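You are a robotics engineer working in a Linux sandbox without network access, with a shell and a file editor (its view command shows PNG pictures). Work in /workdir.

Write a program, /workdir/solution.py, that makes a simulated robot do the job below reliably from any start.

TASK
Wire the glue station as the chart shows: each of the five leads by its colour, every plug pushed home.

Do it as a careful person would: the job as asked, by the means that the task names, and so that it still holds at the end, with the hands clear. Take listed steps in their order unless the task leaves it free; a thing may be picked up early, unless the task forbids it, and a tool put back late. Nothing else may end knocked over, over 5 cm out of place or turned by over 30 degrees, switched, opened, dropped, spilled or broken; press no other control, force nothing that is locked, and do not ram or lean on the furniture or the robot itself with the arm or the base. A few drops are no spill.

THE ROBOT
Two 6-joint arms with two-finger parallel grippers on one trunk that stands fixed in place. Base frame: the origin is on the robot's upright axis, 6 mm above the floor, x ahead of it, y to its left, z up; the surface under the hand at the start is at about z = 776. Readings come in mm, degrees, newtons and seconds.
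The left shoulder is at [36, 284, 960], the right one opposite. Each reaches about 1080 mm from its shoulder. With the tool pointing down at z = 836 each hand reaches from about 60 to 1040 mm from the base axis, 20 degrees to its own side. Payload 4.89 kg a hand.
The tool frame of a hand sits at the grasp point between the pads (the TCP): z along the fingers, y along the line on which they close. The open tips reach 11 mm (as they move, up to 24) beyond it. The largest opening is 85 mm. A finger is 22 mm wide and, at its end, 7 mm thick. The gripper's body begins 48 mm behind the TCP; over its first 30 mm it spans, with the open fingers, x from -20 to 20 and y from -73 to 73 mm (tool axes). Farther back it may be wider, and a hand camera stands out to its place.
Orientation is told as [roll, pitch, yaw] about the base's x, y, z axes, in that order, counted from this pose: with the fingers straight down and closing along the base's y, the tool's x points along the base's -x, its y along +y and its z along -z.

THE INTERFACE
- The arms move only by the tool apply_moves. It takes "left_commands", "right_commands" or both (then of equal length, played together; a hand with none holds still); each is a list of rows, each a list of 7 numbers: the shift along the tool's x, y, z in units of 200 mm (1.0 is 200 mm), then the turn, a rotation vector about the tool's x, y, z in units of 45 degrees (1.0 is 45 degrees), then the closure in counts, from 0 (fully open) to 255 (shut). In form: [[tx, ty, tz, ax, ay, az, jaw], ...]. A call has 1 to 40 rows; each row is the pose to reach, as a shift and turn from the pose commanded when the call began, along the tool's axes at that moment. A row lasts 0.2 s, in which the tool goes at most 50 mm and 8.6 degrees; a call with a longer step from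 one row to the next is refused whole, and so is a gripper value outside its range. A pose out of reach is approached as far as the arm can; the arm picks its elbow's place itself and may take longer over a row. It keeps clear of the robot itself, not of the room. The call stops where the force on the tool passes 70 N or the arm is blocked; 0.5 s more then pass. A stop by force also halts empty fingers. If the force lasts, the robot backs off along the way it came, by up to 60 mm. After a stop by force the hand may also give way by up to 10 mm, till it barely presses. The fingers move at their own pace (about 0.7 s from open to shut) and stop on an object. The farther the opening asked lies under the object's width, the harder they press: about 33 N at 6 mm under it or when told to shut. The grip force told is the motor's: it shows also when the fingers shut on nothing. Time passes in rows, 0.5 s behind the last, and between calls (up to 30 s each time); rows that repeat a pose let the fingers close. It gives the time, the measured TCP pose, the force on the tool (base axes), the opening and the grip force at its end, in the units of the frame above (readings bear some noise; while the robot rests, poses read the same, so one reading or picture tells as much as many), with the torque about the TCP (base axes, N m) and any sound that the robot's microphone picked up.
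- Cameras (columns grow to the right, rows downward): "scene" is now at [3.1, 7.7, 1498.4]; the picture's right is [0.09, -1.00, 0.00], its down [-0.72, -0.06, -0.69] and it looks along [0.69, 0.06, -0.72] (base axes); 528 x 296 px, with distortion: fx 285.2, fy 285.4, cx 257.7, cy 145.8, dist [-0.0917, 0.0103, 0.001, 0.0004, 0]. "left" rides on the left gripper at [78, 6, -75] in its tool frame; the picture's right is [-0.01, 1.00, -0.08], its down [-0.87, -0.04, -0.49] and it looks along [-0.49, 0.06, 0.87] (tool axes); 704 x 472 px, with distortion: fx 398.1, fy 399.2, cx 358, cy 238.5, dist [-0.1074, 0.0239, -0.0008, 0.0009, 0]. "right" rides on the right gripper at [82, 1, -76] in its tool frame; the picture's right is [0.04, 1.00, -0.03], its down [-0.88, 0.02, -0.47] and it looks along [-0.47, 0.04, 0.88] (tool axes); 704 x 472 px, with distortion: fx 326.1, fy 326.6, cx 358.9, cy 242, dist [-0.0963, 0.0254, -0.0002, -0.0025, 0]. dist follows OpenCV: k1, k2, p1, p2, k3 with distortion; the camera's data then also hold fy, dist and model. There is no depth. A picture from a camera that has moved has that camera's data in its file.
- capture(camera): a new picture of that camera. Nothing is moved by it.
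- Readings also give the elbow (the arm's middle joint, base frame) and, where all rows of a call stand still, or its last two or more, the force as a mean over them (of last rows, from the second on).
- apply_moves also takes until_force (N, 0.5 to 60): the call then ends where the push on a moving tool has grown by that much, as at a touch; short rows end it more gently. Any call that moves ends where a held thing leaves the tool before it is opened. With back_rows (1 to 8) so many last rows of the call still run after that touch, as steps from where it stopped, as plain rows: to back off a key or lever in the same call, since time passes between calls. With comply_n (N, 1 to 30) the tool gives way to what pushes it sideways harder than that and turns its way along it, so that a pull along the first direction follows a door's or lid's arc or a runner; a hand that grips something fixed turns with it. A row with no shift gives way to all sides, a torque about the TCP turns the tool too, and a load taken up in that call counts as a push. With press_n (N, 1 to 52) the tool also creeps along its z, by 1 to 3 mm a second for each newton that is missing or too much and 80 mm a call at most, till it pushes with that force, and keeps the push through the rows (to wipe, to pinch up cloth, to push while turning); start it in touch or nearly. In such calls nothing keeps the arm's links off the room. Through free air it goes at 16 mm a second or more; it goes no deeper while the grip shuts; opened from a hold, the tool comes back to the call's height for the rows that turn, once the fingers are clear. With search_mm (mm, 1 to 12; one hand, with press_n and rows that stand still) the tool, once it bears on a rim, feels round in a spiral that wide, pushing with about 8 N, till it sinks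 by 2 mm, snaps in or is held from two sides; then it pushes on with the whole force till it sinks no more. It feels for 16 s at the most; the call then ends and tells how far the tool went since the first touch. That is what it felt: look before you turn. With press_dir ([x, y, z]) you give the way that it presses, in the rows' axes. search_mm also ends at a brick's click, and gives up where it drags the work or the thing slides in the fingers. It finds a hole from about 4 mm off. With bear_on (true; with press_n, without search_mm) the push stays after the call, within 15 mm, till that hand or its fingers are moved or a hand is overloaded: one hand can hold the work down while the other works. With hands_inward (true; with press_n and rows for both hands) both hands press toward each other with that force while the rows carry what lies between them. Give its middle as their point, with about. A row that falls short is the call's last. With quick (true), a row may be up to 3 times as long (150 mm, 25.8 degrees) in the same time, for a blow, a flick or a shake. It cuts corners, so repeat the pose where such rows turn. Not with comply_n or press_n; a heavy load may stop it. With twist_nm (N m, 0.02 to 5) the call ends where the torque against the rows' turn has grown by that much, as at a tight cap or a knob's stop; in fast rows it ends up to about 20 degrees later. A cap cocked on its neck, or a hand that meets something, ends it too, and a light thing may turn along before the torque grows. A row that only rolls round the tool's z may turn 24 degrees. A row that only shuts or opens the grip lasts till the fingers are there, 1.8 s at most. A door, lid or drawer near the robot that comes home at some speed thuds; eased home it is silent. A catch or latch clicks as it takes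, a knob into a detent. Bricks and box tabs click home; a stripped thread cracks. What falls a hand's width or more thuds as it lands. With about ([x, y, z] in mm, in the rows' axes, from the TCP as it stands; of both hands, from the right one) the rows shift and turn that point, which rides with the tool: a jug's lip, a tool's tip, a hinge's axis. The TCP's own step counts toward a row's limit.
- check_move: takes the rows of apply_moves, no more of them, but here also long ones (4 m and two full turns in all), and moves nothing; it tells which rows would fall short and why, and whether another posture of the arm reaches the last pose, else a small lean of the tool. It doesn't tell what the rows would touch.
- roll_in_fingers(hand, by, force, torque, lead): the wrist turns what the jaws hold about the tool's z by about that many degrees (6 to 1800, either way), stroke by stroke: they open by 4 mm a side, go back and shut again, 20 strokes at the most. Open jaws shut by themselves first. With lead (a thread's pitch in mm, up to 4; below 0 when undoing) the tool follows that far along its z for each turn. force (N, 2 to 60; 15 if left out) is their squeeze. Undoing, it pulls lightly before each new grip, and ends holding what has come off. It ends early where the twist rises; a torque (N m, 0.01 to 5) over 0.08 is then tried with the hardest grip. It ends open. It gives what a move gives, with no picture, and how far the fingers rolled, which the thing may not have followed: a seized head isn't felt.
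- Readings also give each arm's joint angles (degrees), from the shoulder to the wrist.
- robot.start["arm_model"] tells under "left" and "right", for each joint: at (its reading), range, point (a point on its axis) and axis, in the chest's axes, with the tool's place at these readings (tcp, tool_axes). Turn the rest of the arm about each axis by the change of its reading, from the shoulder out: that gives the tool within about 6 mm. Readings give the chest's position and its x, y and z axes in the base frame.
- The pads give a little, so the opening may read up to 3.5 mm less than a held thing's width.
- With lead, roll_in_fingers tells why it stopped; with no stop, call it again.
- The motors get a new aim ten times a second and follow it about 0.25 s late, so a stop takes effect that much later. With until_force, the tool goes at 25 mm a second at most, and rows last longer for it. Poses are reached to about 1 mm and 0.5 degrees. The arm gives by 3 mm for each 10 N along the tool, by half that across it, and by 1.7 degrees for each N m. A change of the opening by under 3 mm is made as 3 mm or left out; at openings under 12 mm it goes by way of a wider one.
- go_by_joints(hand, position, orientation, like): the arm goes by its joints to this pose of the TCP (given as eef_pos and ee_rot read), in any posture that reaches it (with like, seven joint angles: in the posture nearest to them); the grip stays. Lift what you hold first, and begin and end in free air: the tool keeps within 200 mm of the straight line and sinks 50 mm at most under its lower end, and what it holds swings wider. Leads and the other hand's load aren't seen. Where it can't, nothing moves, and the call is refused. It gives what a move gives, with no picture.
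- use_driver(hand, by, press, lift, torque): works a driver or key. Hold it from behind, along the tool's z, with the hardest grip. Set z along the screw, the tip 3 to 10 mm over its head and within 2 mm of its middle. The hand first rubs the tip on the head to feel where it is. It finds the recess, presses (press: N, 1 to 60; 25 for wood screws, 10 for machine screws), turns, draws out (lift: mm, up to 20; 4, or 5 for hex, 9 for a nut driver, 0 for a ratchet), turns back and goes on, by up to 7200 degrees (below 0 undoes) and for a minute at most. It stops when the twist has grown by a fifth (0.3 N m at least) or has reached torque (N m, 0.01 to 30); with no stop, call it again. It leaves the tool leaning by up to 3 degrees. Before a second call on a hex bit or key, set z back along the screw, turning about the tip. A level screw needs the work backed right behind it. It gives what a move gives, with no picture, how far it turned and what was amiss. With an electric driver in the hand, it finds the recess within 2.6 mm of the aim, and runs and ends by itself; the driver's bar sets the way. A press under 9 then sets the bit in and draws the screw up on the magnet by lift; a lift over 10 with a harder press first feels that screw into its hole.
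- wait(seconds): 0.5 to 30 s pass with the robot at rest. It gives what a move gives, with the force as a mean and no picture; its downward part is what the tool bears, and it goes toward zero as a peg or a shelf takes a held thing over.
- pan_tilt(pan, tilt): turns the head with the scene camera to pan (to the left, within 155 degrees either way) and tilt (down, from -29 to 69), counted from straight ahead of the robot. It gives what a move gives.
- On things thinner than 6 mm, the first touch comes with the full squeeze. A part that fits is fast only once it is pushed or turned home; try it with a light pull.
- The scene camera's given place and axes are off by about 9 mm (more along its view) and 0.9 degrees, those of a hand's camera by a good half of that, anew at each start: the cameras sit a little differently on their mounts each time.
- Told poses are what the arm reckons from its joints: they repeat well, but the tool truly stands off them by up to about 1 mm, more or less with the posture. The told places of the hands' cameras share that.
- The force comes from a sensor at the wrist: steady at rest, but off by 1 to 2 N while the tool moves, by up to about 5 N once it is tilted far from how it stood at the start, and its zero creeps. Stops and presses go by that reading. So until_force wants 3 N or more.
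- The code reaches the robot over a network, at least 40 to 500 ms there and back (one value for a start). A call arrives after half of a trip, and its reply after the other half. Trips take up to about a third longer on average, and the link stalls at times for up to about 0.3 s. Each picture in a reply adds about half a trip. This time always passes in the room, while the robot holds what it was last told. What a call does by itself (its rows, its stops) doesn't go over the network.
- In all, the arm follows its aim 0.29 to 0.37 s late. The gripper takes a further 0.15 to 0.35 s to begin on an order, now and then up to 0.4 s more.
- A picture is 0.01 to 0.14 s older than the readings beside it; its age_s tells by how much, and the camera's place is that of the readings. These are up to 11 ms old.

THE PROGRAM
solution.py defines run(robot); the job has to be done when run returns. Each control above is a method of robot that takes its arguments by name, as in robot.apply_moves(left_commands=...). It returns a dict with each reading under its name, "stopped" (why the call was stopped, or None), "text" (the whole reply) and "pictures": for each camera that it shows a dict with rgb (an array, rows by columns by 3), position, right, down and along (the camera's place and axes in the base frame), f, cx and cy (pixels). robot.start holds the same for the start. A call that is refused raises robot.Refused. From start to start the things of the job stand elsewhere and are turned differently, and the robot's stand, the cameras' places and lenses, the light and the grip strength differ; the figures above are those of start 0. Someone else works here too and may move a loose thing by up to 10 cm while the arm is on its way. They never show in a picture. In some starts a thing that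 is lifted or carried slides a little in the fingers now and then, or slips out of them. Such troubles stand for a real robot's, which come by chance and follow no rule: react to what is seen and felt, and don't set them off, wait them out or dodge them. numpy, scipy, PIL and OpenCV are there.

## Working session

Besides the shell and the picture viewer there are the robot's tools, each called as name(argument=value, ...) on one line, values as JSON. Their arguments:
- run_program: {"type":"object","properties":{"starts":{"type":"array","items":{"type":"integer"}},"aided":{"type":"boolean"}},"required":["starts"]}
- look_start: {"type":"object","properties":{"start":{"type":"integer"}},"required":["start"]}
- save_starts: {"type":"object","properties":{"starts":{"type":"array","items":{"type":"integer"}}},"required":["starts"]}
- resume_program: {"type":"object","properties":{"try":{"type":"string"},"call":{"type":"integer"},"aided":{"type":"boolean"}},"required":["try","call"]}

Start 0 reads:
time_s: 0.0
left_eef_pos: [522.3, 203.7, 1051.8]
left_ee_rot: [0.0, -0.1, 0.0]
left_contact_force: [0.0, 0.0, 0.0]
left_torque: [0.0, 0.0, 0.0]
left_opening: 85.2
left_grip_force: 0.0
left_joint angles: [9.8, 1.4, 0.0, 102.0, 103.5, 90.0, 9.8]
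left_elbow: [69.1, 411.0, 1384.9]
right_eef_pos: [623.3, -402.1, 1076.4]
right_ee_rot: [0.0, -0.1, 0.0]
right_contact_force: [0.0, 0.0, 0.0]
right_torque: [0.0, 0.0, 0.0]
right_opening: 85.2
right_grip_force: 0.0
right_joint angles: [-11.9, 8.1, 0.0, 91.0, 99.2, 90.0, -11.9]
right_elbow: [119.9, -426.0, 1381.1]
chest position: [-0.1, -0.0, 960.0]
chest axes: [[1.0, -0.0002, 0.0], [0.0002, 1.0, 0.0], [0.0, 0.0, 1.0]]
head pan, tilt: [5.0, 46.0]
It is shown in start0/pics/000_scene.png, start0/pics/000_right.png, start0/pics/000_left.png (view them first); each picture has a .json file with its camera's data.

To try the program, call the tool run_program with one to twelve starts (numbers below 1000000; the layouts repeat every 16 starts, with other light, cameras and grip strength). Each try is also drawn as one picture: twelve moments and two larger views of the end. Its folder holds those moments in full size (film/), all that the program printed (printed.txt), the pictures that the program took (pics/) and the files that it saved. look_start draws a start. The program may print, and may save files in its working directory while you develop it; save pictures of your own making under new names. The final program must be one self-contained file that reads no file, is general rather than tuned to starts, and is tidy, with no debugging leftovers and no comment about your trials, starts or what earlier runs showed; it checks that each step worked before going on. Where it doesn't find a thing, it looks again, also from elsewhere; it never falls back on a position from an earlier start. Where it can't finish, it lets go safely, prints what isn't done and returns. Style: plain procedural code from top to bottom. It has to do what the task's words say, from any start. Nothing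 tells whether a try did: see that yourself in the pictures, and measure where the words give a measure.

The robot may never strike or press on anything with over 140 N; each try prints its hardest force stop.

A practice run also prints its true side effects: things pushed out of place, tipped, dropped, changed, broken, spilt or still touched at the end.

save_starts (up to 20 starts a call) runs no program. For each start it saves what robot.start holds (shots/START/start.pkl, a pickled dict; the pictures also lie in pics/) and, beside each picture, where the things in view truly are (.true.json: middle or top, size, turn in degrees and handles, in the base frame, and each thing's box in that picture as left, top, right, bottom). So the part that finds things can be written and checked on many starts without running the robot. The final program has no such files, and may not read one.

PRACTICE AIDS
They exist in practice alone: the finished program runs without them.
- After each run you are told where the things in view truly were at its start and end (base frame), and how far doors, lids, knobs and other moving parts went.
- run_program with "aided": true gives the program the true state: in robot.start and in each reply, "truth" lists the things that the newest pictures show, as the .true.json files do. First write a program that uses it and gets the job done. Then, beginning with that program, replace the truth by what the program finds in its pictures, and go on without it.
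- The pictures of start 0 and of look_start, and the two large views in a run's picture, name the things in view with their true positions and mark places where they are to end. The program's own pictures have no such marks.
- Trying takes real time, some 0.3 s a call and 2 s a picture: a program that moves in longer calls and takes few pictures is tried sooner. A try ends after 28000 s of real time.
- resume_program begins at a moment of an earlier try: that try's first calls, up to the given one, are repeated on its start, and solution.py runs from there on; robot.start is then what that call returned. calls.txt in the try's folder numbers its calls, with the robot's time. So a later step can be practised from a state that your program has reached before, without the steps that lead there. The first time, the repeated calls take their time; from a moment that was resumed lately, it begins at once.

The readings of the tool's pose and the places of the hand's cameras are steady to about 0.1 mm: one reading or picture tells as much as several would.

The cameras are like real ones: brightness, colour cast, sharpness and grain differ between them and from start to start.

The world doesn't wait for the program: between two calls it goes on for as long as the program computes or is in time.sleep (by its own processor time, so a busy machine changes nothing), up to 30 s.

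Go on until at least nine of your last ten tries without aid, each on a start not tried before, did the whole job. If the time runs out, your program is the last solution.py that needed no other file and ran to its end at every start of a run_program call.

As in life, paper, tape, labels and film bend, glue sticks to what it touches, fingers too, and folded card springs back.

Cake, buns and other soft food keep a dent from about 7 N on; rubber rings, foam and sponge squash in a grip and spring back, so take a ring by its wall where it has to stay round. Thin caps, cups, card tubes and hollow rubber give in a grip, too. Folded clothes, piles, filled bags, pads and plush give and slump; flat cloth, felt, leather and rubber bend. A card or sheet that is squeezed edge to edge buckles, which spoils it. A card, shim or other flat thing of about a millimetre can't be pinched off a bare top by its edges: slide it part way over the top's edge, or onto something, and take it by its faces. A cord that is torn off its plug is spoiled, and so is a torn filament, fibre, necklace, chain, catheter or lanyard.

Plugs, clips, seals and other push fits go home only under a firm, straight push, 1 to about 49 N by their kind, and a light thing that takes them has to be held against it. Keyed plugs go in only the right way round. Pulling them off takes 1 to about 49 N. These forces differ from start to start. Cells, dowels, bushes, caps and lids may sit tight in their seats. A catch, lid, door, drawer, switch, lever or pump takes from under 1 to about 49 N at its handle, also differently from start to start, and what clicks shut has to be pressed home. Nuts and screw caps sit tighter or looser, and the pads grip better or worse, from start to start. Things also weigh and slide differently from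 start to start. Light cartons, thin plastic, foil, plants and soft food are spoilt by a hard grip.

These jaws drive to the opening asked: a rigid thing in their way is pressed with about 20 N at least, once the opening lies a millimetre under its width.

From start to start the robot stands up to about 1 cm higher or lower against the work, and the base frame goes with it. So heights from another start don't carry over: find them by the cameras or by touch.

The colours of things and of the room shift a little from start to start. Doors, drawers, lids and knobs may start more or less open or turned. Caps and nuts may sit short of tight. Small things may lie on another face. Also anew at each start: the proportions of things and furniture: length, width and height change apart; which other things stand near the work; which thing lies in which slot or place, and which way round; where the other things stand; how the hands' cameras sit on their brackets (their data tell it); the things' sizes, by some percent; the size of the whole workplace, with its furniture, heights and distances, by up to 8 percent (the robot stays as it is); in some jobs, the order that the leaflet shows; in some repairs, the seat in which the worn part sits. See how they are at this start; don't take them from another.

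```bash
cd /workdir; ls -laR . | head -50; cat start0/pics/*.json; nproc; free -g
```

```text
.:
total 16
drwxr-xr-x  4 agent agent 4096 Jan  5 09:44 .
drwxr-xr-x 22 root  root  4096 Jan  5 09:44 ..
drwxr-xr-x  2 agent agent 4096 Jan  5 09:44 pics
drwxr-xr-x  3 agent agent 4096 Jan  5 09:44 start0

./pics:
total 8
drwxr-xr-x 2 agent agent 4096 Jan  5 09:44 .
drwxr-xr-x 4 agent agent 4096 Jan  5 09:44 ..

./start0:
total 12
drwxr-xr-x 3 agent agent 4096 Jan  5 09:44 .
drwxr-xr-x 4 agent agent 4096 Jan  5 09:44 ..
drwxr-xr-x 2 agent agent 4096 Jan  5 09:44 pics

./start0/pics:
total 1200
drwxr-xr-x 2 agent agent   4096 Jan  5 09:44 .
drwxr-xr-x 3 agent agent   4096 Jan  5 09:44 ..
-rw-r--r-- 1 agent agent    273 Jan  1  1970 000_left.json
-rw-r--r-- 1 agent agent 483871 Jan  1  1970 000_left.png
-rw-r--r-- 1 agent agent    277 Jan  1  1970 000_right.json
-rw-r--r-- 1 agent agent 454360 Jan  1  1970 000_right.png
-rw-r--r-- 1 agent agent    269 Jan  1  1970 000_scene.json
-rw-r--r-- 1 agent agent 266160 Jan  1  1970 000_scene.png
{"position": [443.5, 209.1, 1127.3], "right": [0.0059, 0.9971, 0.076], "down": [0.8676, -0.0429, 0.4955], "along": [0.4972, 0.063, -0.8653], "f": 398.1, "cx": 358.0, "cy": 238.5, "fy": 399.2, "dist": [-0.1074, 0.0239, -0.0008, 0.0009, 0], "model": "radial", "age_s": 0.069}{"position": [541.7, -401.2, 1152.8], "right": [-0.0385, 0.9988, 0.0283], "down": [0.8787, 0.0203, 0.4769], "along": [0.4759, 0.0432, -0.8785], "f": 326.1, "cx": 358.9, "cy": 242.0, "fy": 326.6, "dist": [-0.0963, 0.0254, -0.0002, -0.0025, 0], "model": "radial", "age_s": 0.072}{"position": [3.1, 7.7, 1498.4], "right": [0.0866, -0.9962, 0.0], "down": [-0.7169, -0.0623, -0.6944], "along": [0.6918, 0.0601, -0.7196], "f": 285.2, "cx": 257.7, "cy": 145.8, "fy": 285.4, "dist": [-0.0917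, 0.0103, 0.001, 0.0004, 0], "model": "radial", "age_s": 0.077}2
               total        used        free      shared  buff/cache   available
Mem:               3           0           3           0           0           3
Swap:              0           0           0
```

View /workdir/start0/pics/000_scene.png

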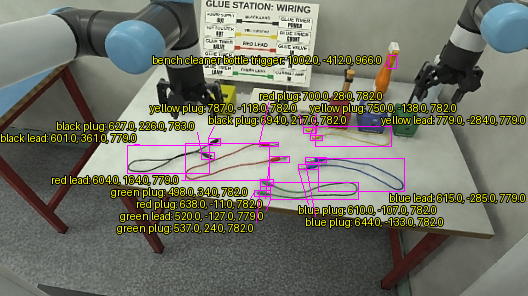

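View /workdir/start0/pics/000_left.png

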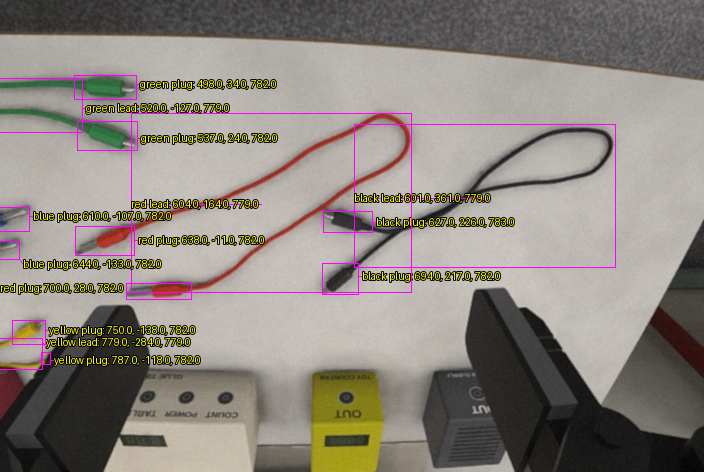

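View /workdir/start0/pics/000_right.png

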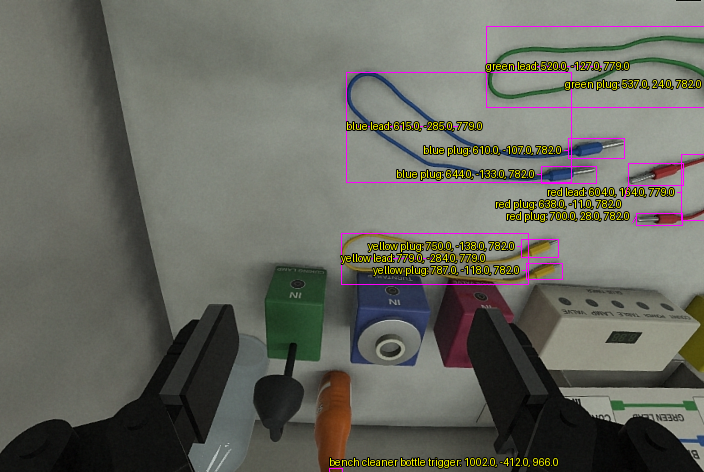

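save_starts(starts=[0,1,2,3,4,5,6,7,8,9,10,11,12,13,14,15])

```text
shots/0: start.pkl, pics/000_scene.true.json, pics/000_right.true.json, pics/000_left.true.json
shots/1: start.pkl, pics/000_scene.true.json, pics/000_right.true.json, pics/000_left.true.json
shots/2: start.pkl, pics/000_scene.true.json, pics/000_right.true.json, pics/000_left.true.json
shots/3: start.pkl, pics/000_scene.true.json, pics/000_right.true.json, pics/000_left.true.json
shots/4: start.pkl, pics/000_scene.true.json, pics/000_right.true.json, pics/000_left.true.json
shots/5: start.pkl, pics/000_scene.true.json, pics/000_right.true.json, pics/000_left.true.json
shots/6: start.pkl, pics/000_scene.true.json, pics/000_right.true.json, pics/000_left.true.json
shots/7: start.pkl, pics/000_scene.true.json, pics/000_right.true.json, pics/000_left.true.json
shots/8: start.pkl, pics/000_scene.true.json, pics/000_right.true.json, pics/000_left.true.json
shots/9: start.pkl, pics/000_scene.true.json, pics/000_right.true.json, pics/000_left.true.json
shots/10: start.pkl, pics/000_scene.true.json, pics/000_right.true.json, pics/000_left.true.json
shots/11: start.pkl, pics/000_scene.true.json, pics/000_right.true.json, pics/000_left.true.json
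shots/12: start.pkl, pics/000_scene.true.json, pics/000_right.true.json, pics/000_left.true.json
shots/13: start.pkl, pics/000_scene.true.json, pics/000_right.true.json, pics/000_left.true.json
shots/14: start.pkl, pics/000_scene.true.json, pics/000_right.true.json, pics/000_left.true.json
shots/15: start.pkl, pics/000_scene.true.json, pics/000_right.true.json, pics/000_left.true.json
```

```bash
cd /workdir; ls -la shots/0 shots/0/pics; cat shots/0/pics/000_scene.true.json; python -c "
import pickle,pprint
d=pickle.load(open('shots/0/start.pkl','rb'))
for k,v in d.items():
    if k=='pictures':
        for c,p in v.items(): print(c,{a:(b if a!='rgb' else b.shape) for a,b in p.items()})
    else: print(k,v)
"; python --version; pip list 2>/dev/null; fc-list | head -20; which gcc g++ cc
```

```text
shots/0:
total 2424
drwxr-xr-x  3 agent agent    4096 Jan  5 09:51 .
drwxr-xr-x 18 agent agent    4096 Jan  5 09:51 ..
drwxr-xr-x  2 agent agent    4096 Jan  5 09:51 pics
-rw-r--r--  1 agent agent 2467585 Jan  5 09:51 start.pkl

shots/0/pics:
total 1200
drwxr-xr-x 2 agent agent   4096 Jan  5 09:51 .
drwxr-xr-x 3 agent agent   4096 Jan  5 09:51 ..
-rw-r--r-- 1 agent agent    273 Jan  1  1970 000_left.json
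-rw-r--r-- 1 agent agent 486309 Jan  1  1970 000_left.png
-rw-r--r-- 1 agent agent   2952 Jan  1  1970 000_left.true.json
-rw-r--r-- 1 agent agent    277 Jan  1  1970 000_right.json
-rw-r--r-- 1 agent agent 460418 Jan  1  1970 000_right.png
-rw-r--r-- 1 agent agent   2904 Jan  1  1970 000_right.true.json
-rw-r--r-- 1 agent agent    269 Jan  1  1970 000_scene.json
-rw-r--r-- 1 agent agent 245685 Jan  1  1970 000_scene.png
-rw-r--r-- 1 agent agent   3022 Jan  1  1970 000_scene.true.json
{"time_s": 0.0, "things": [{"name": "black lead", "centre": [601.0, 361.0, 779.0], "corners": [[679.0, 233.0, 782.0], [569.0, 479.0, 778.0], [545.0, 468.0, 778.0], [635.0, 247.0, 783.0]], "top_z": 783.0, "box": [127, 145, 209, 173]}, {"name": "black plug", "centre": [627.0, 226.0, 783.0], "size": [13.0, 13.0, 48.0], "yaw": -30.0, "tilt": 89, "foot_top_z": [775.0, 790.0], "box": [201, 152, 214, 159]}, {"name": "black plug", "centre": [694.0, 217.0, 782.0], "size": [13.0, 13.0, 48.0], "yaw": 70.0, "tilt": 90, "foot_top_z": [776.0, 789.0], "box": [208, 138, 220, 145]}, {"name": "yellow lead", "centre": [779.0, -284.0, 779.0], "corners": [[784.0, -404.0, 778.0], [799.0, -139.0, 782.0], [761.0, -159.0, 782.0], [750.0, -402.0, 778.0]], "top_z": 782.0, "box": [315, 126, 391, 146]}, {"name": "yellow plug", "centre": [750.0, -138.0, 782.0], "size": [13.0, 13.0, 52.0], "yaw": 44.0, "tilt": 90, "foot_top_z": [776.0, 789.0], "box": [310, 135, 322, 140]}, {"name": "yellow plug", "centre": [787.0, -118.0, 782.0], "size": [13.0, 13.0, 52.0], "yaw": 26.0, "tilt": 90, "foot_top_z": [776.0, 789.0], "box": [303, 127, 316, 133]}, {"name": "red lead", "centre": [604.0, 164.0, 779.0], "corners": [[698.0, 60.0, 782.0], [558.0, 281.0, 778.0], [530.0, 263.0, 778.0], [627.0, 20.0, 782.0]], "top_z": 782.0, "box": [185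, 143, 269, 180]}, {"name": "red plug", "centre": [638.0, -11.0, 782.0], "size": [13.0, 13.0, 69.0], "yaw": 7.0, "tilt": 90, "foot_top_z": [776.0, 789.0], "box": [269, 156, 289, 162]}, {"name": "red plug", "centre": [700.0, 28.0, 782.0], "size": [13.0, 13.0, 69.0], "yaw": -19.0, "tilt": 90, "foot_top_z": [776.0, 789.0], "box": [259, 142, 278, 146]}, {"name": "blue lead", "centre": [615.0, -285.0, 779.0], "corners": [[650.0, -165.0, 782.0], [618.0, -139.0, 782.0], [550.0, -394.0, 778.0], [580.0, -404.0, 778.0]], "top_z": 782.0, "box": [318, 158, 404, 191]}, {"name": "blue plug", "centre": [610.0, -107.0, 782.0], "size": [13.0, 13.0, 69.0], "yaw": -156.0, "tilt": 90, "foot_top_z": [776.0, 789.0], "box": [298, 164, 318, 169]}, {"name": "blue plug", "centre": [644.0, -133.0, 782.0], "size": [13.0, 13.0, 69.0], "yaw": -60.0, "tilt": 90, "foot_top_z": [776.0, 789.0], "box": [305, 157, 326, 162]}, {"name": "green lead", "centre": [520.0, -127.0, 779.0], "corners": [[559.0, -248.0, 778.0], [528.0, 5.0, 782.0], [495.0, 12.0, 782.0], [526.0, -248.0, 778.0]], "top_z": 782.0, "box": [270, 182, 358, 199]}, {"name": "green plug", "centre": [498.0, 34.0, 782.0], "size": [13.0, 13.0, 48.0], "yaw": 152.0, "tilt": 90, "foot_top_z": [776.0, 789.0], "box": [254, 190, 270, 196]}, {"name": "green plug", "centre": [537.0, 24.0, 782.0], "size": [13.0, 13.0, 48.0], "yaw": -32.0, "tilt": 90, "foot_top_z": [776.0, 789.0], "box": [260, 179, 273, 186]}, {"name": "bench cleaner bottle trigger", "centre": [1002.0, -412.0, 966.0], "handles": [[995.0, -411.0, 961.0]], "moves": "turns", "axis": [-0.19, -0.98, 0.0], "pivot": [1006.0, -413.0, 991.0], "now": -0.0, "shut_open": [0.0, 20.0], "box": [388, 55, 396, 68]}]}stopped None
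text time_s: 0.0
left_eef_pos: [522.3, 203.7, 1051.8]
left_ee_rot: [0.0, -0.1, 0.0]
left_contact_force: [0.0, 0.0, 0.0]
left_torque: [0.0, 0.0, 0.0]
left_opening: 85.2
left_grip_force: 0.0
left_joint angles: [9.8, 1.4, 0.0, 102.0, 103.5, 90.0, 9.8]
left_elbow: [69.1, 411.0, 1384.9]
right_eef_pos: [623.3, -402.1, 1076.4]
right_ee_rot: [0.0, -0.1, 0.0]
right_contact_force: [0.0, 0.0, 0.0]
right_torque: [0.0, 0.0, 0.0]
right_opening: 85.2
right_grip_force: 0.0
right_joint angles: [-11.9, 8.1, 0.0, 91.0, 99.2, 90.0, -11.9]
right_elbow: [119.9, -426.0, 1381.1]
chest position: [-0.1, -0.0, 960.0]
chest axes: [[1.0, -0.0002, 0.0], [0.0002, 1.0, 0.0], [0.0, 0.0, 1.0]]
head pan, tilt: [5.0, 46.0]
time_s 0.0
left_eef_pos [522.3, 203.7, 1051.8]
left_ee_rot [0.0, -0.1, 0.0]
left_contact_force [0.0, 0.0, 0.0]
left_torque [0.0, 0.0, 0.0]
left_opening 85.2
left_grip_force 0.0
left_joint angles [9.8, 1.4, 0.0, 102.0, 103.5, 90.0, 9.8]
left_elbow [69.1, 411.0, 1384.9]
right_eef_pos [623.3, -402.1, 1076.4]
right_ee_rot [0.0, -0.1, 0.0]
right_contact_force [0.0, 0.0, 0.0]
right_torque [0.0, 0.0, 0.0]
right_opening 85.2
right_grip_force 0.0
right_joint angles [-11.9, 8.1, 0.0, 91.0, 99.2, 90.0, -11.9]
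right_elbow [119.9, -426.0, 1381.1]
chest position [-0.1, -0.0, 960.0]
chest axes [[1.0, -0.0002, 0.0], [0.0002, 1.0, 0.0], [0.0, 0.0, 1.0]]
head pan, tilt [5.0, 46.0]
scene {'position': array([   3.1,    7.7, 1498.4]), 'right': array([ 0.0866, -0.9962,  0.    ]), 'down': array([-0.7169, -0.0623, -0.6944]), 'along': array([ 0.6918,  0.0601, -0.7196]), 'f': 285.2, 'cx': 257.7, 'cy': 145.8, 'fy': 285.4, 'dist': array([-0.0917,  0.0103,  0.001 ,  0.0004,  0.    ]), 'model': 'radial', 'age_s': 0.077, 'rgb': (296, 528, 3)}
right {'position': array([ 541.7, -401.2, 1152.8]), 'right': array([-0.0385,  0.9988,  0.0283]), 'down': array([0.8787, 0.0203, 0.4769]), 'along': array([ 0.4759,  0.0432, -0.8785]), 'f': 326.1, 'cx': 358.9, 'cy': 242.0, 'fy': 326.6, 'dist': array([-0.0963,  0.0254, -0.0002, -0.0025,  0.    ]), 'model': 'radial', 'age_s': 0.072, 'rgb': (472, 704, 3)}
left {'position': array([ 443.5,  209.1, 1127.3]), 'right': array([0.0059, 0.9971, 0.076 ]), 'down': array([ 0.8676, -0.0429,  0.4955]), 'along': array([ 0.4972,  0.063 , -0.8653]), 'f': 398.1, 'cx': 358.0, 'cy': 238.5, 'fy': 399.2, 'dist': array([-0.1074,  0.0239, -0.0008,  0.0009,  0.    ]), 'model': 'radial', 'age_s': 0.069, 'rgb': (472, 704, 3)}
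arm_model {'left': {'at': [9.81, 1.45, 0.0, 102.0, 103.52, 89.98, 9.78], 'range': [[-170.0, 170.0], [-95.0, 112.0], [0.0, 0.0], [2.0, 164.0], [-66.0, 273.0], [-170.0, 170.0], [-175.0, 175.0]], 'point': [[60.0, 420.0, 0.0], [36.5, 284.0, 0.0], [36.5, 284.0, 0.0], [69.4, 411.3, 424.9], [445.1, 346.3, 333.7], [423.4, 221.1, 333.7], [522.1, 204.0, 233.8]], 'axis': [[0.0, 0.0, -1.0], [0.1704, 0.9854, 0.0], [0.0, 0.0, 0.0], [0.1704, 0.9854, 0.0], [-0.1704, -0.9854, 0.0], [0.9854, -0.1704, 0.0013], [-0.0012, 0.0006, 1.0]], 'slides': [False, False, False, False, False, False, False], 'tcp': [522.3, 204.0, 91.8], 'tool_axes': [[-1.0, 0.0006, -0.0012], [0.0006, 1.0, -0.0006], [0.0012, -0.0006, -1.0]]}, 'right': {'at': [-11.93, 8.13, 0.0, 91.0, 99.2, 89.97, -11.9], 'range': [[-170.0, 170.0], [-95.0, 112.0], [0.0, 0.0], [2.0, 164.0], [-66.0, 273.0], [-170.0, 170.0], [-175.0, 175.0]], 'point': [[60.0, -420.0, 0.0], [88.5, -285.0, 0.0], [88.5, -285.0, 0.0], [120.3, -425.6, 420.7], [499.0, -505.6, 358.5], [525.2, -381.3, 358.5], [623.2, -401.9, 258.6]], 'axis': [[0.0, 0.0, 1.0], [0.2066, 0.9784, 0.0], [0.0, 0.0, 0.0], [0.2066, 0.9784, 0.0], [-0.2066, -0.9784, 0.0], [-0.9784, 0.2066, -0.0012], [0.0012, 0.0003, -1.0]], 'slides': [False, False, False, False, False, False, False], 'tcp': [623.3, -401.9, 116.6], 'tool_axes': [[-1.0, 0.0005, -0.0012], [0.0005, 1.0, 0.0003], [0.0012, 0.0003, -1.0]]}}
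Python 3.13.15bash: fc-list: command not found
which: no gcc in (/usr/local/sbin:/usr/local/bin:/usr/sbin:/usr/bin:/sbin:/bin)
which: no g++ in (/usr/local/sbin:/usr/local/bin:/usr/sbin:/usr/bin:/sbin:/bin)
which: no cc in (/usr/local/sbin:/usr/local/bin:/usr/sbin:/usr/bin:/sbin:/bin)
```

```bash
cd /workdir; mkdir -p v; cat > mont.py <<'E'
import sys,cv2,numpy as np
def mont(ims,cols,scale=1):
    ims=[cv2.resize(i,None,fx=scale,fy=scale,interpolation=cv2.INTER_CUBIC if scale>=1 else cv2.INTER_AREA) for i in ims]
    ims=[i if i.ndim==3 else cv2.cvtColor(i,cv2.COLOR_GRAY2BGR) for i in ims]
    h=max(i.shape[0] for i in ims);w=max(i.shape[1] for i in ims)
    rows=(len(ims)+cols-1)//cols
    o=np.zeros((rows*h,cols*w,3),np.uint8)
    for k,i in enumerate(ims):
        r,c=divmod(k,cols);o[r*h:r*h+i.shape[0],c*w:c*w+i.shape[1]]=i
    return o
if __name__=='__main__':
    out,cols,scale=sys.argv[1],int(sys.argv[2]),float(sys.argv[3])
    cv2.imwrite(out,mont([cv2.imread(f) for f in sys.argv[4:]],cols,scale))
E
python mont.py v/a.png 2 1.8 shots/{0,1,2,3,4,5}/pics/000_scene.png
```

```text
(no output)
```

View /workdir/v/a.png

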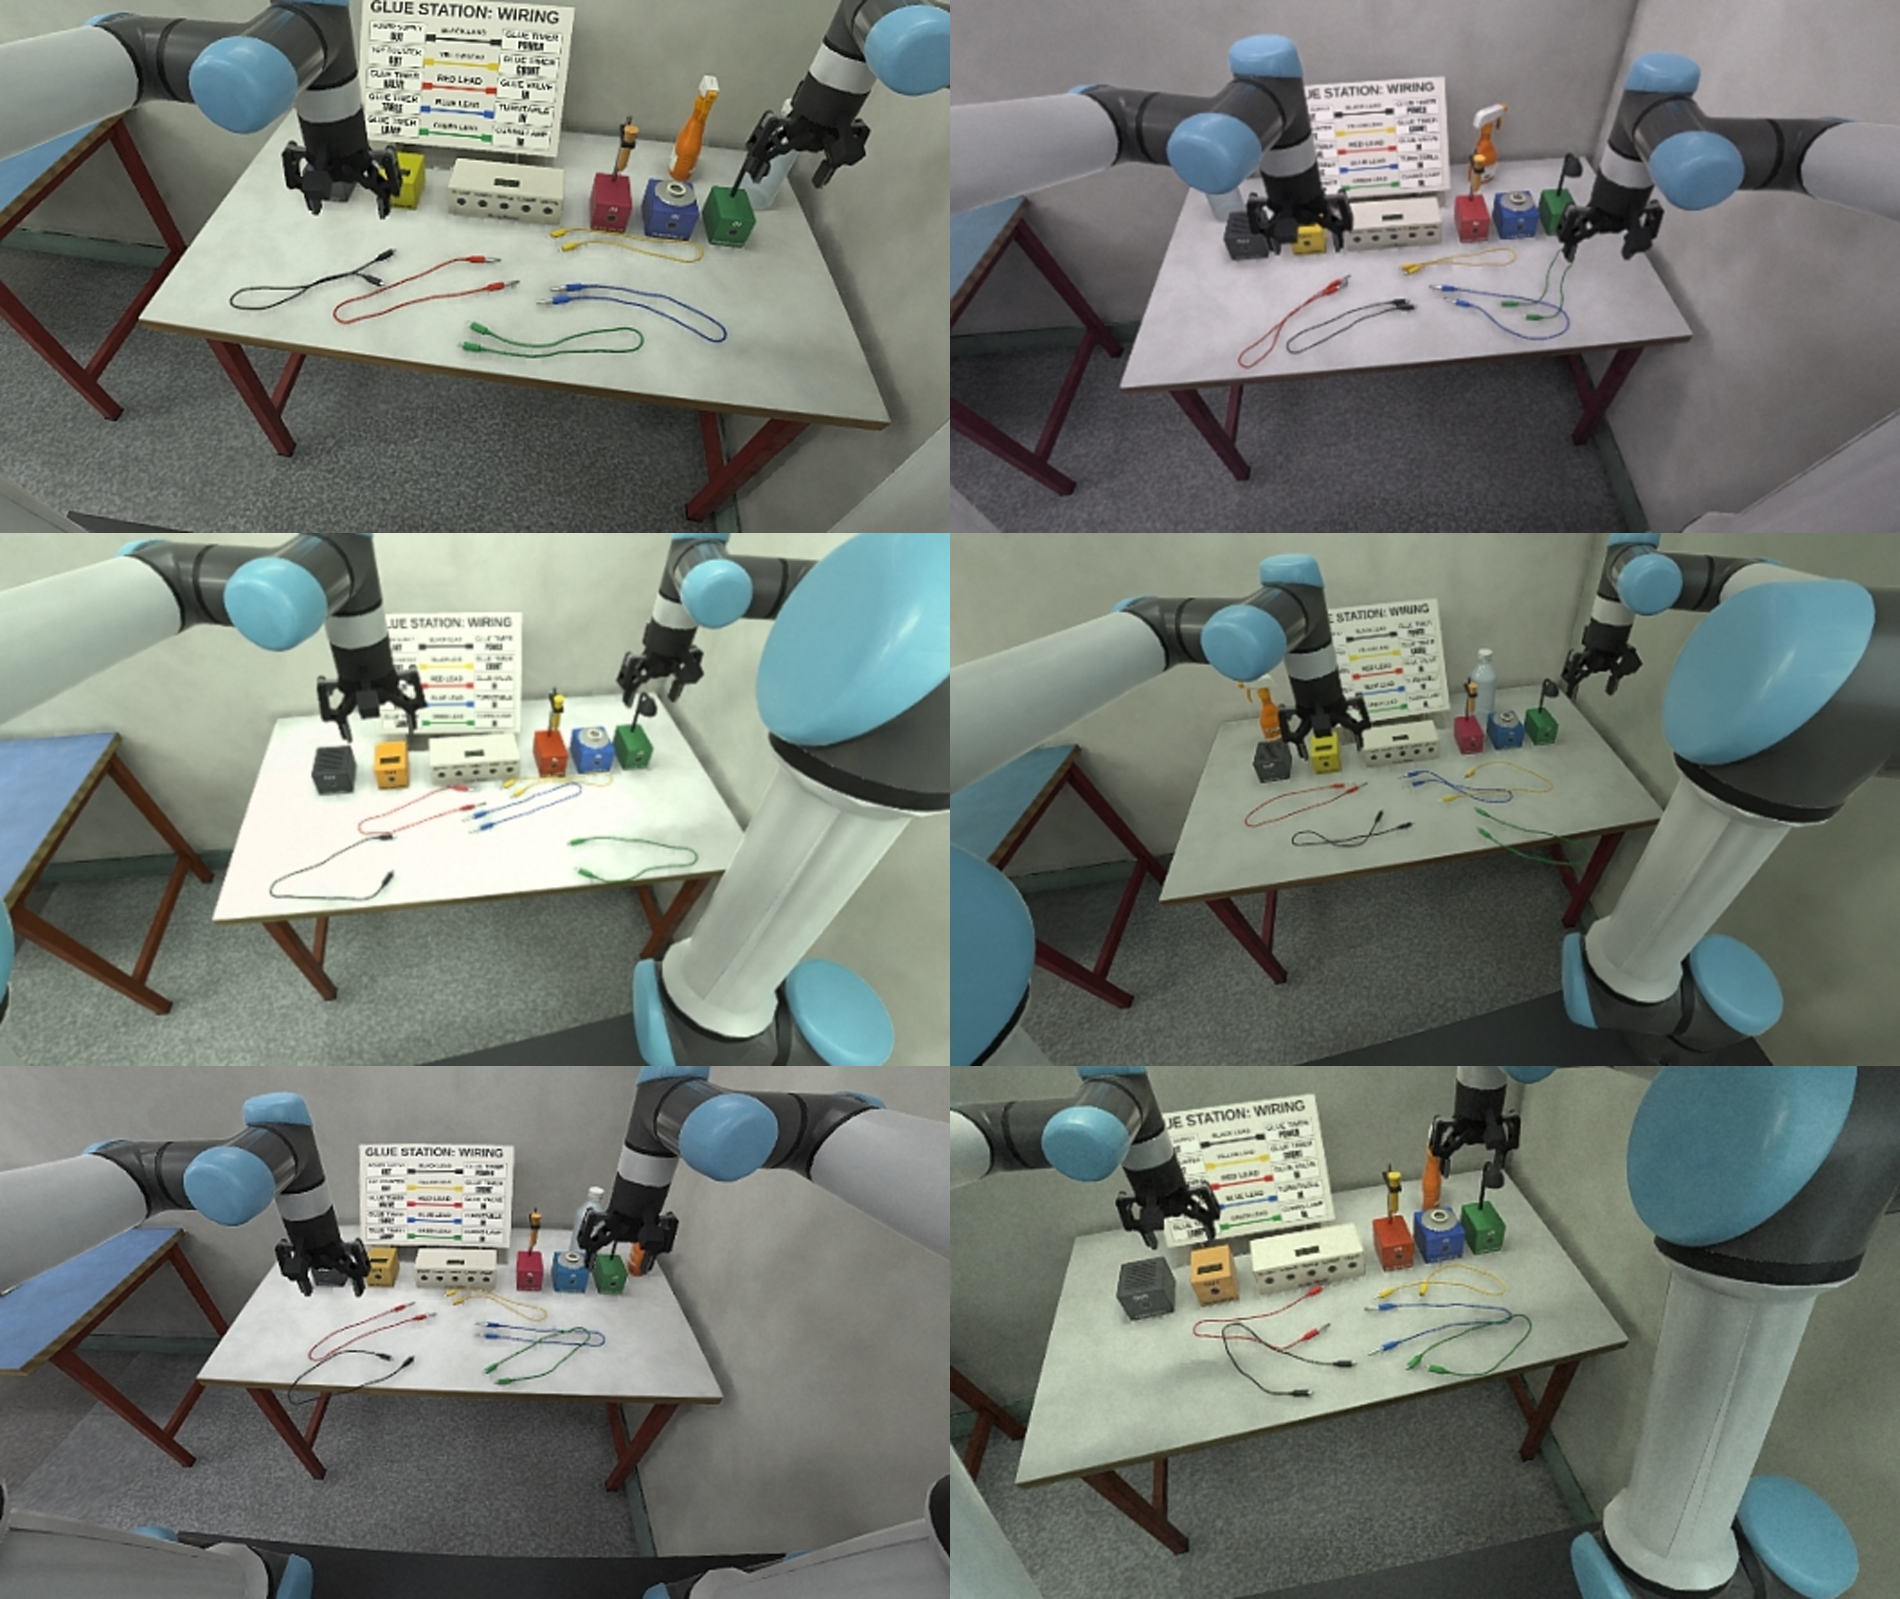

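View /workdir/v/a.png

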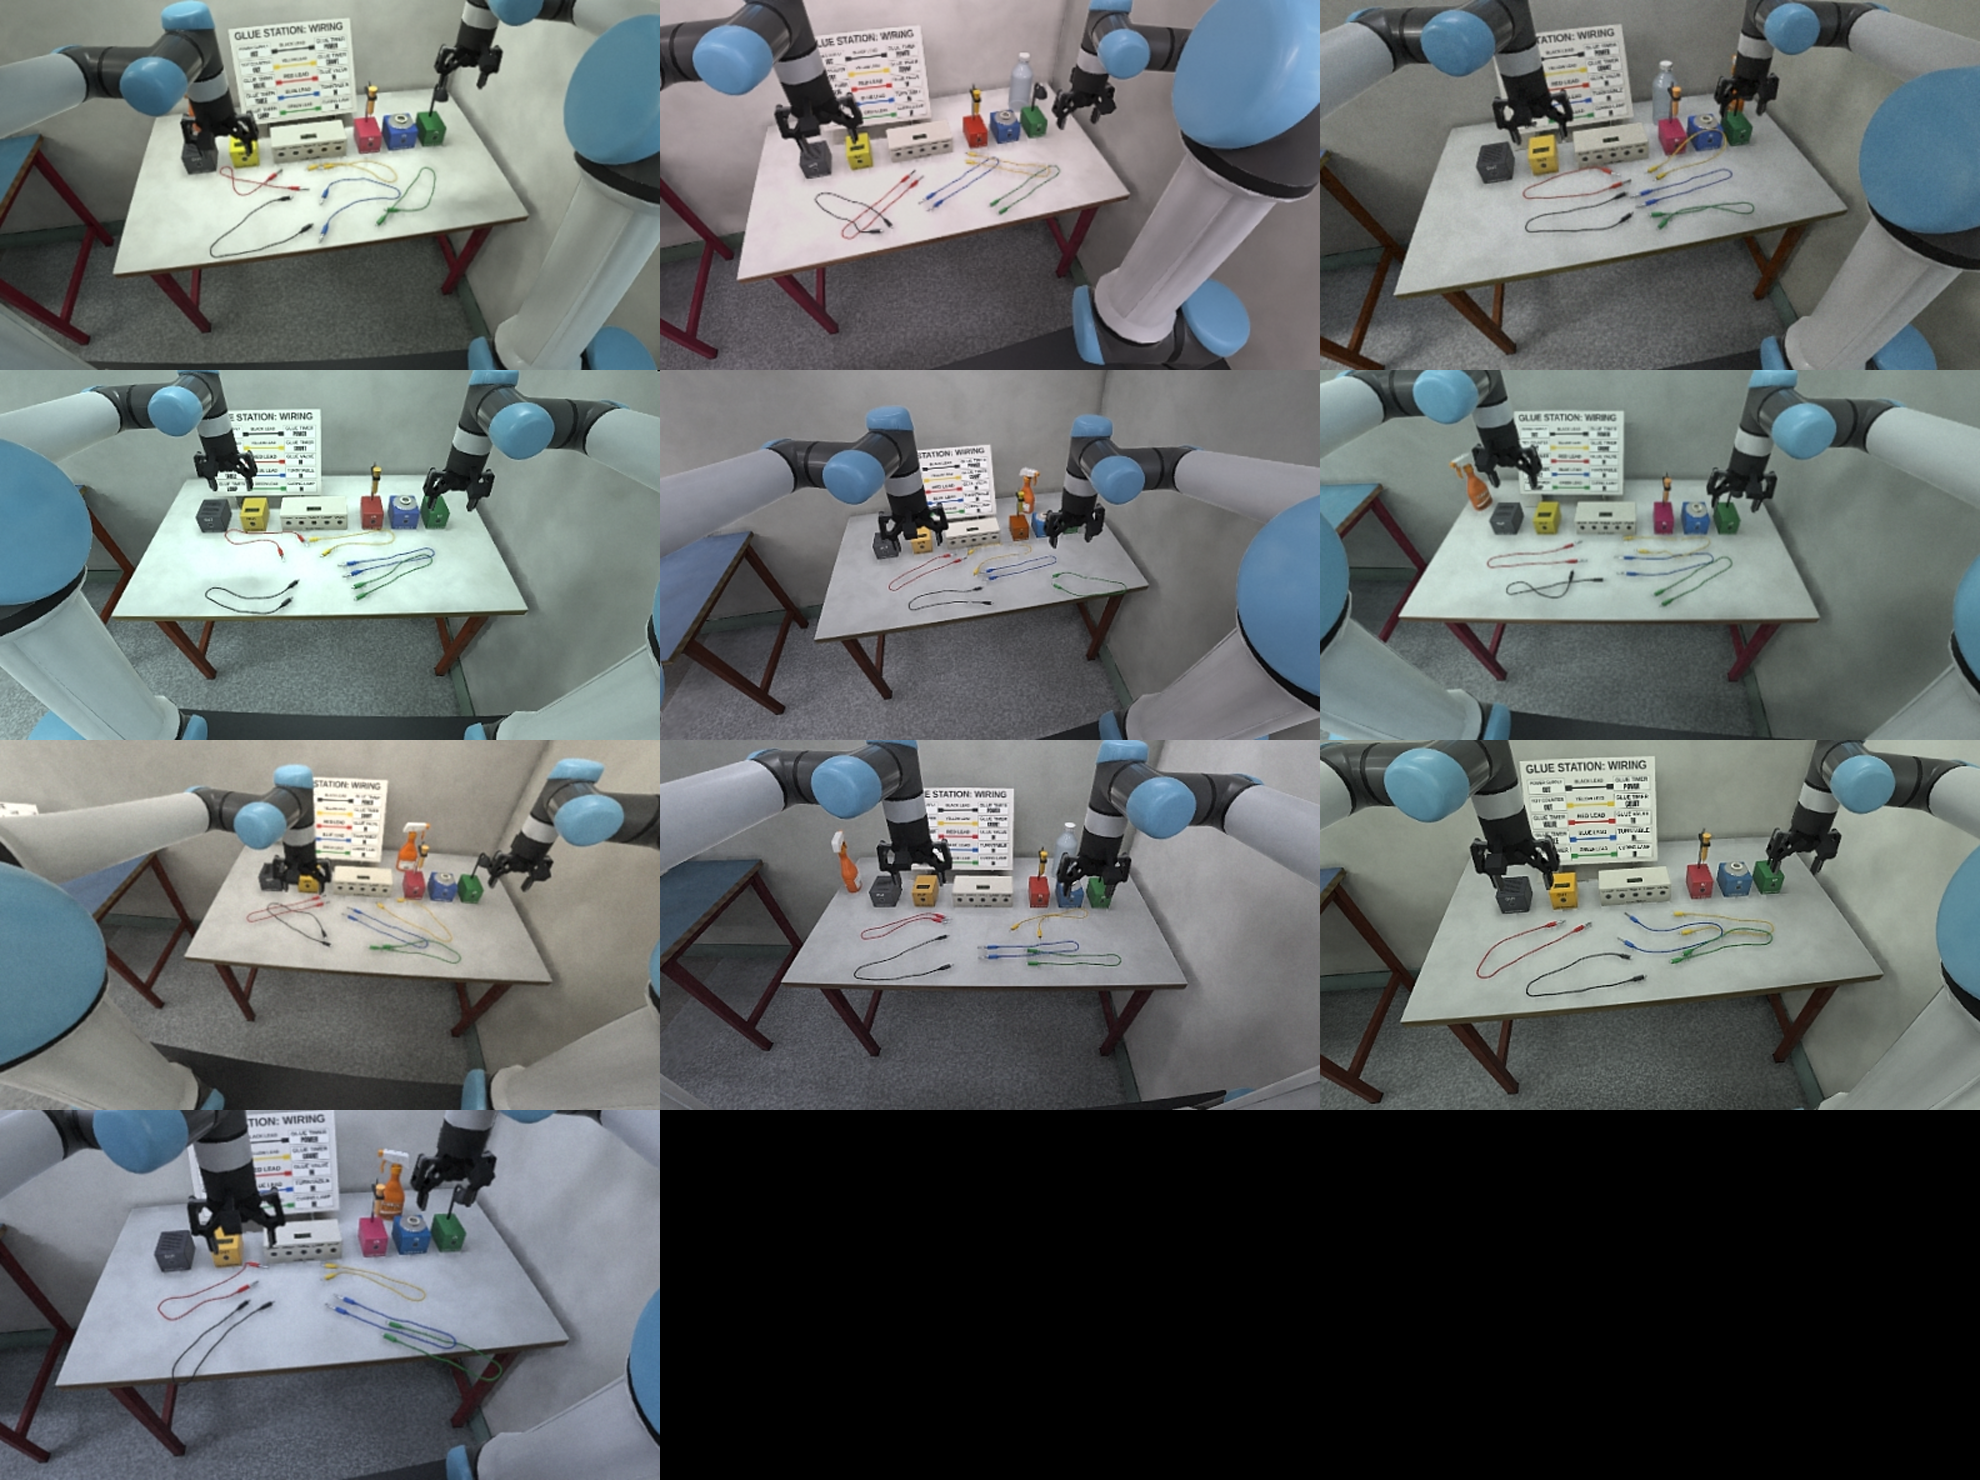

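```bash
cd /workdir; python - <<'E'
import cv2
from mont import mont
ims=[]
for s in range(16):
    for c in ('left','right'):
        i=cv2.imread(f'shots/{s}/pics/000_{c}.png')[::-1,::-1][:200]
        ims.append(i)
cv2.imwrite('v/a.png',mont(ims[:16],2,1.2))
cv2.imwrite('v/b.png',mont(ims[16:],2,1.2))
E
cat shots/9/pics/*.true.json | grep -o '{"name": "wiring chart[^}]*}'
```

```text
{"name": "wiring chart", "centre": [1005.0, 276.0, 925.0], "size": [418.0, 177.0, 335.0], "yaw": -90.0, "tilt": 0, "foot_top_z": [758.0, 1093.0], "box": [164, 355, 547, 503]}
{"name": "wiring chart", "centre": [1005.0, 276.0, 925.0], "size": [418.0, 177.0, 335.0], "yaw": -90.0, "tilt": 0, "foot_top_z": [758.0, 1093.0], "box": [655, 451, 706, 477]}
{"name": "wiring chart", "centre": [1005.0, 276.0, 925.0], "size": [418.0, 177.0, 335.0], "yaw": -90.0, "tilt": 0, "foot_top_z": [758.0, 1093.0], "box": [171, 31, 259, 112]}
```

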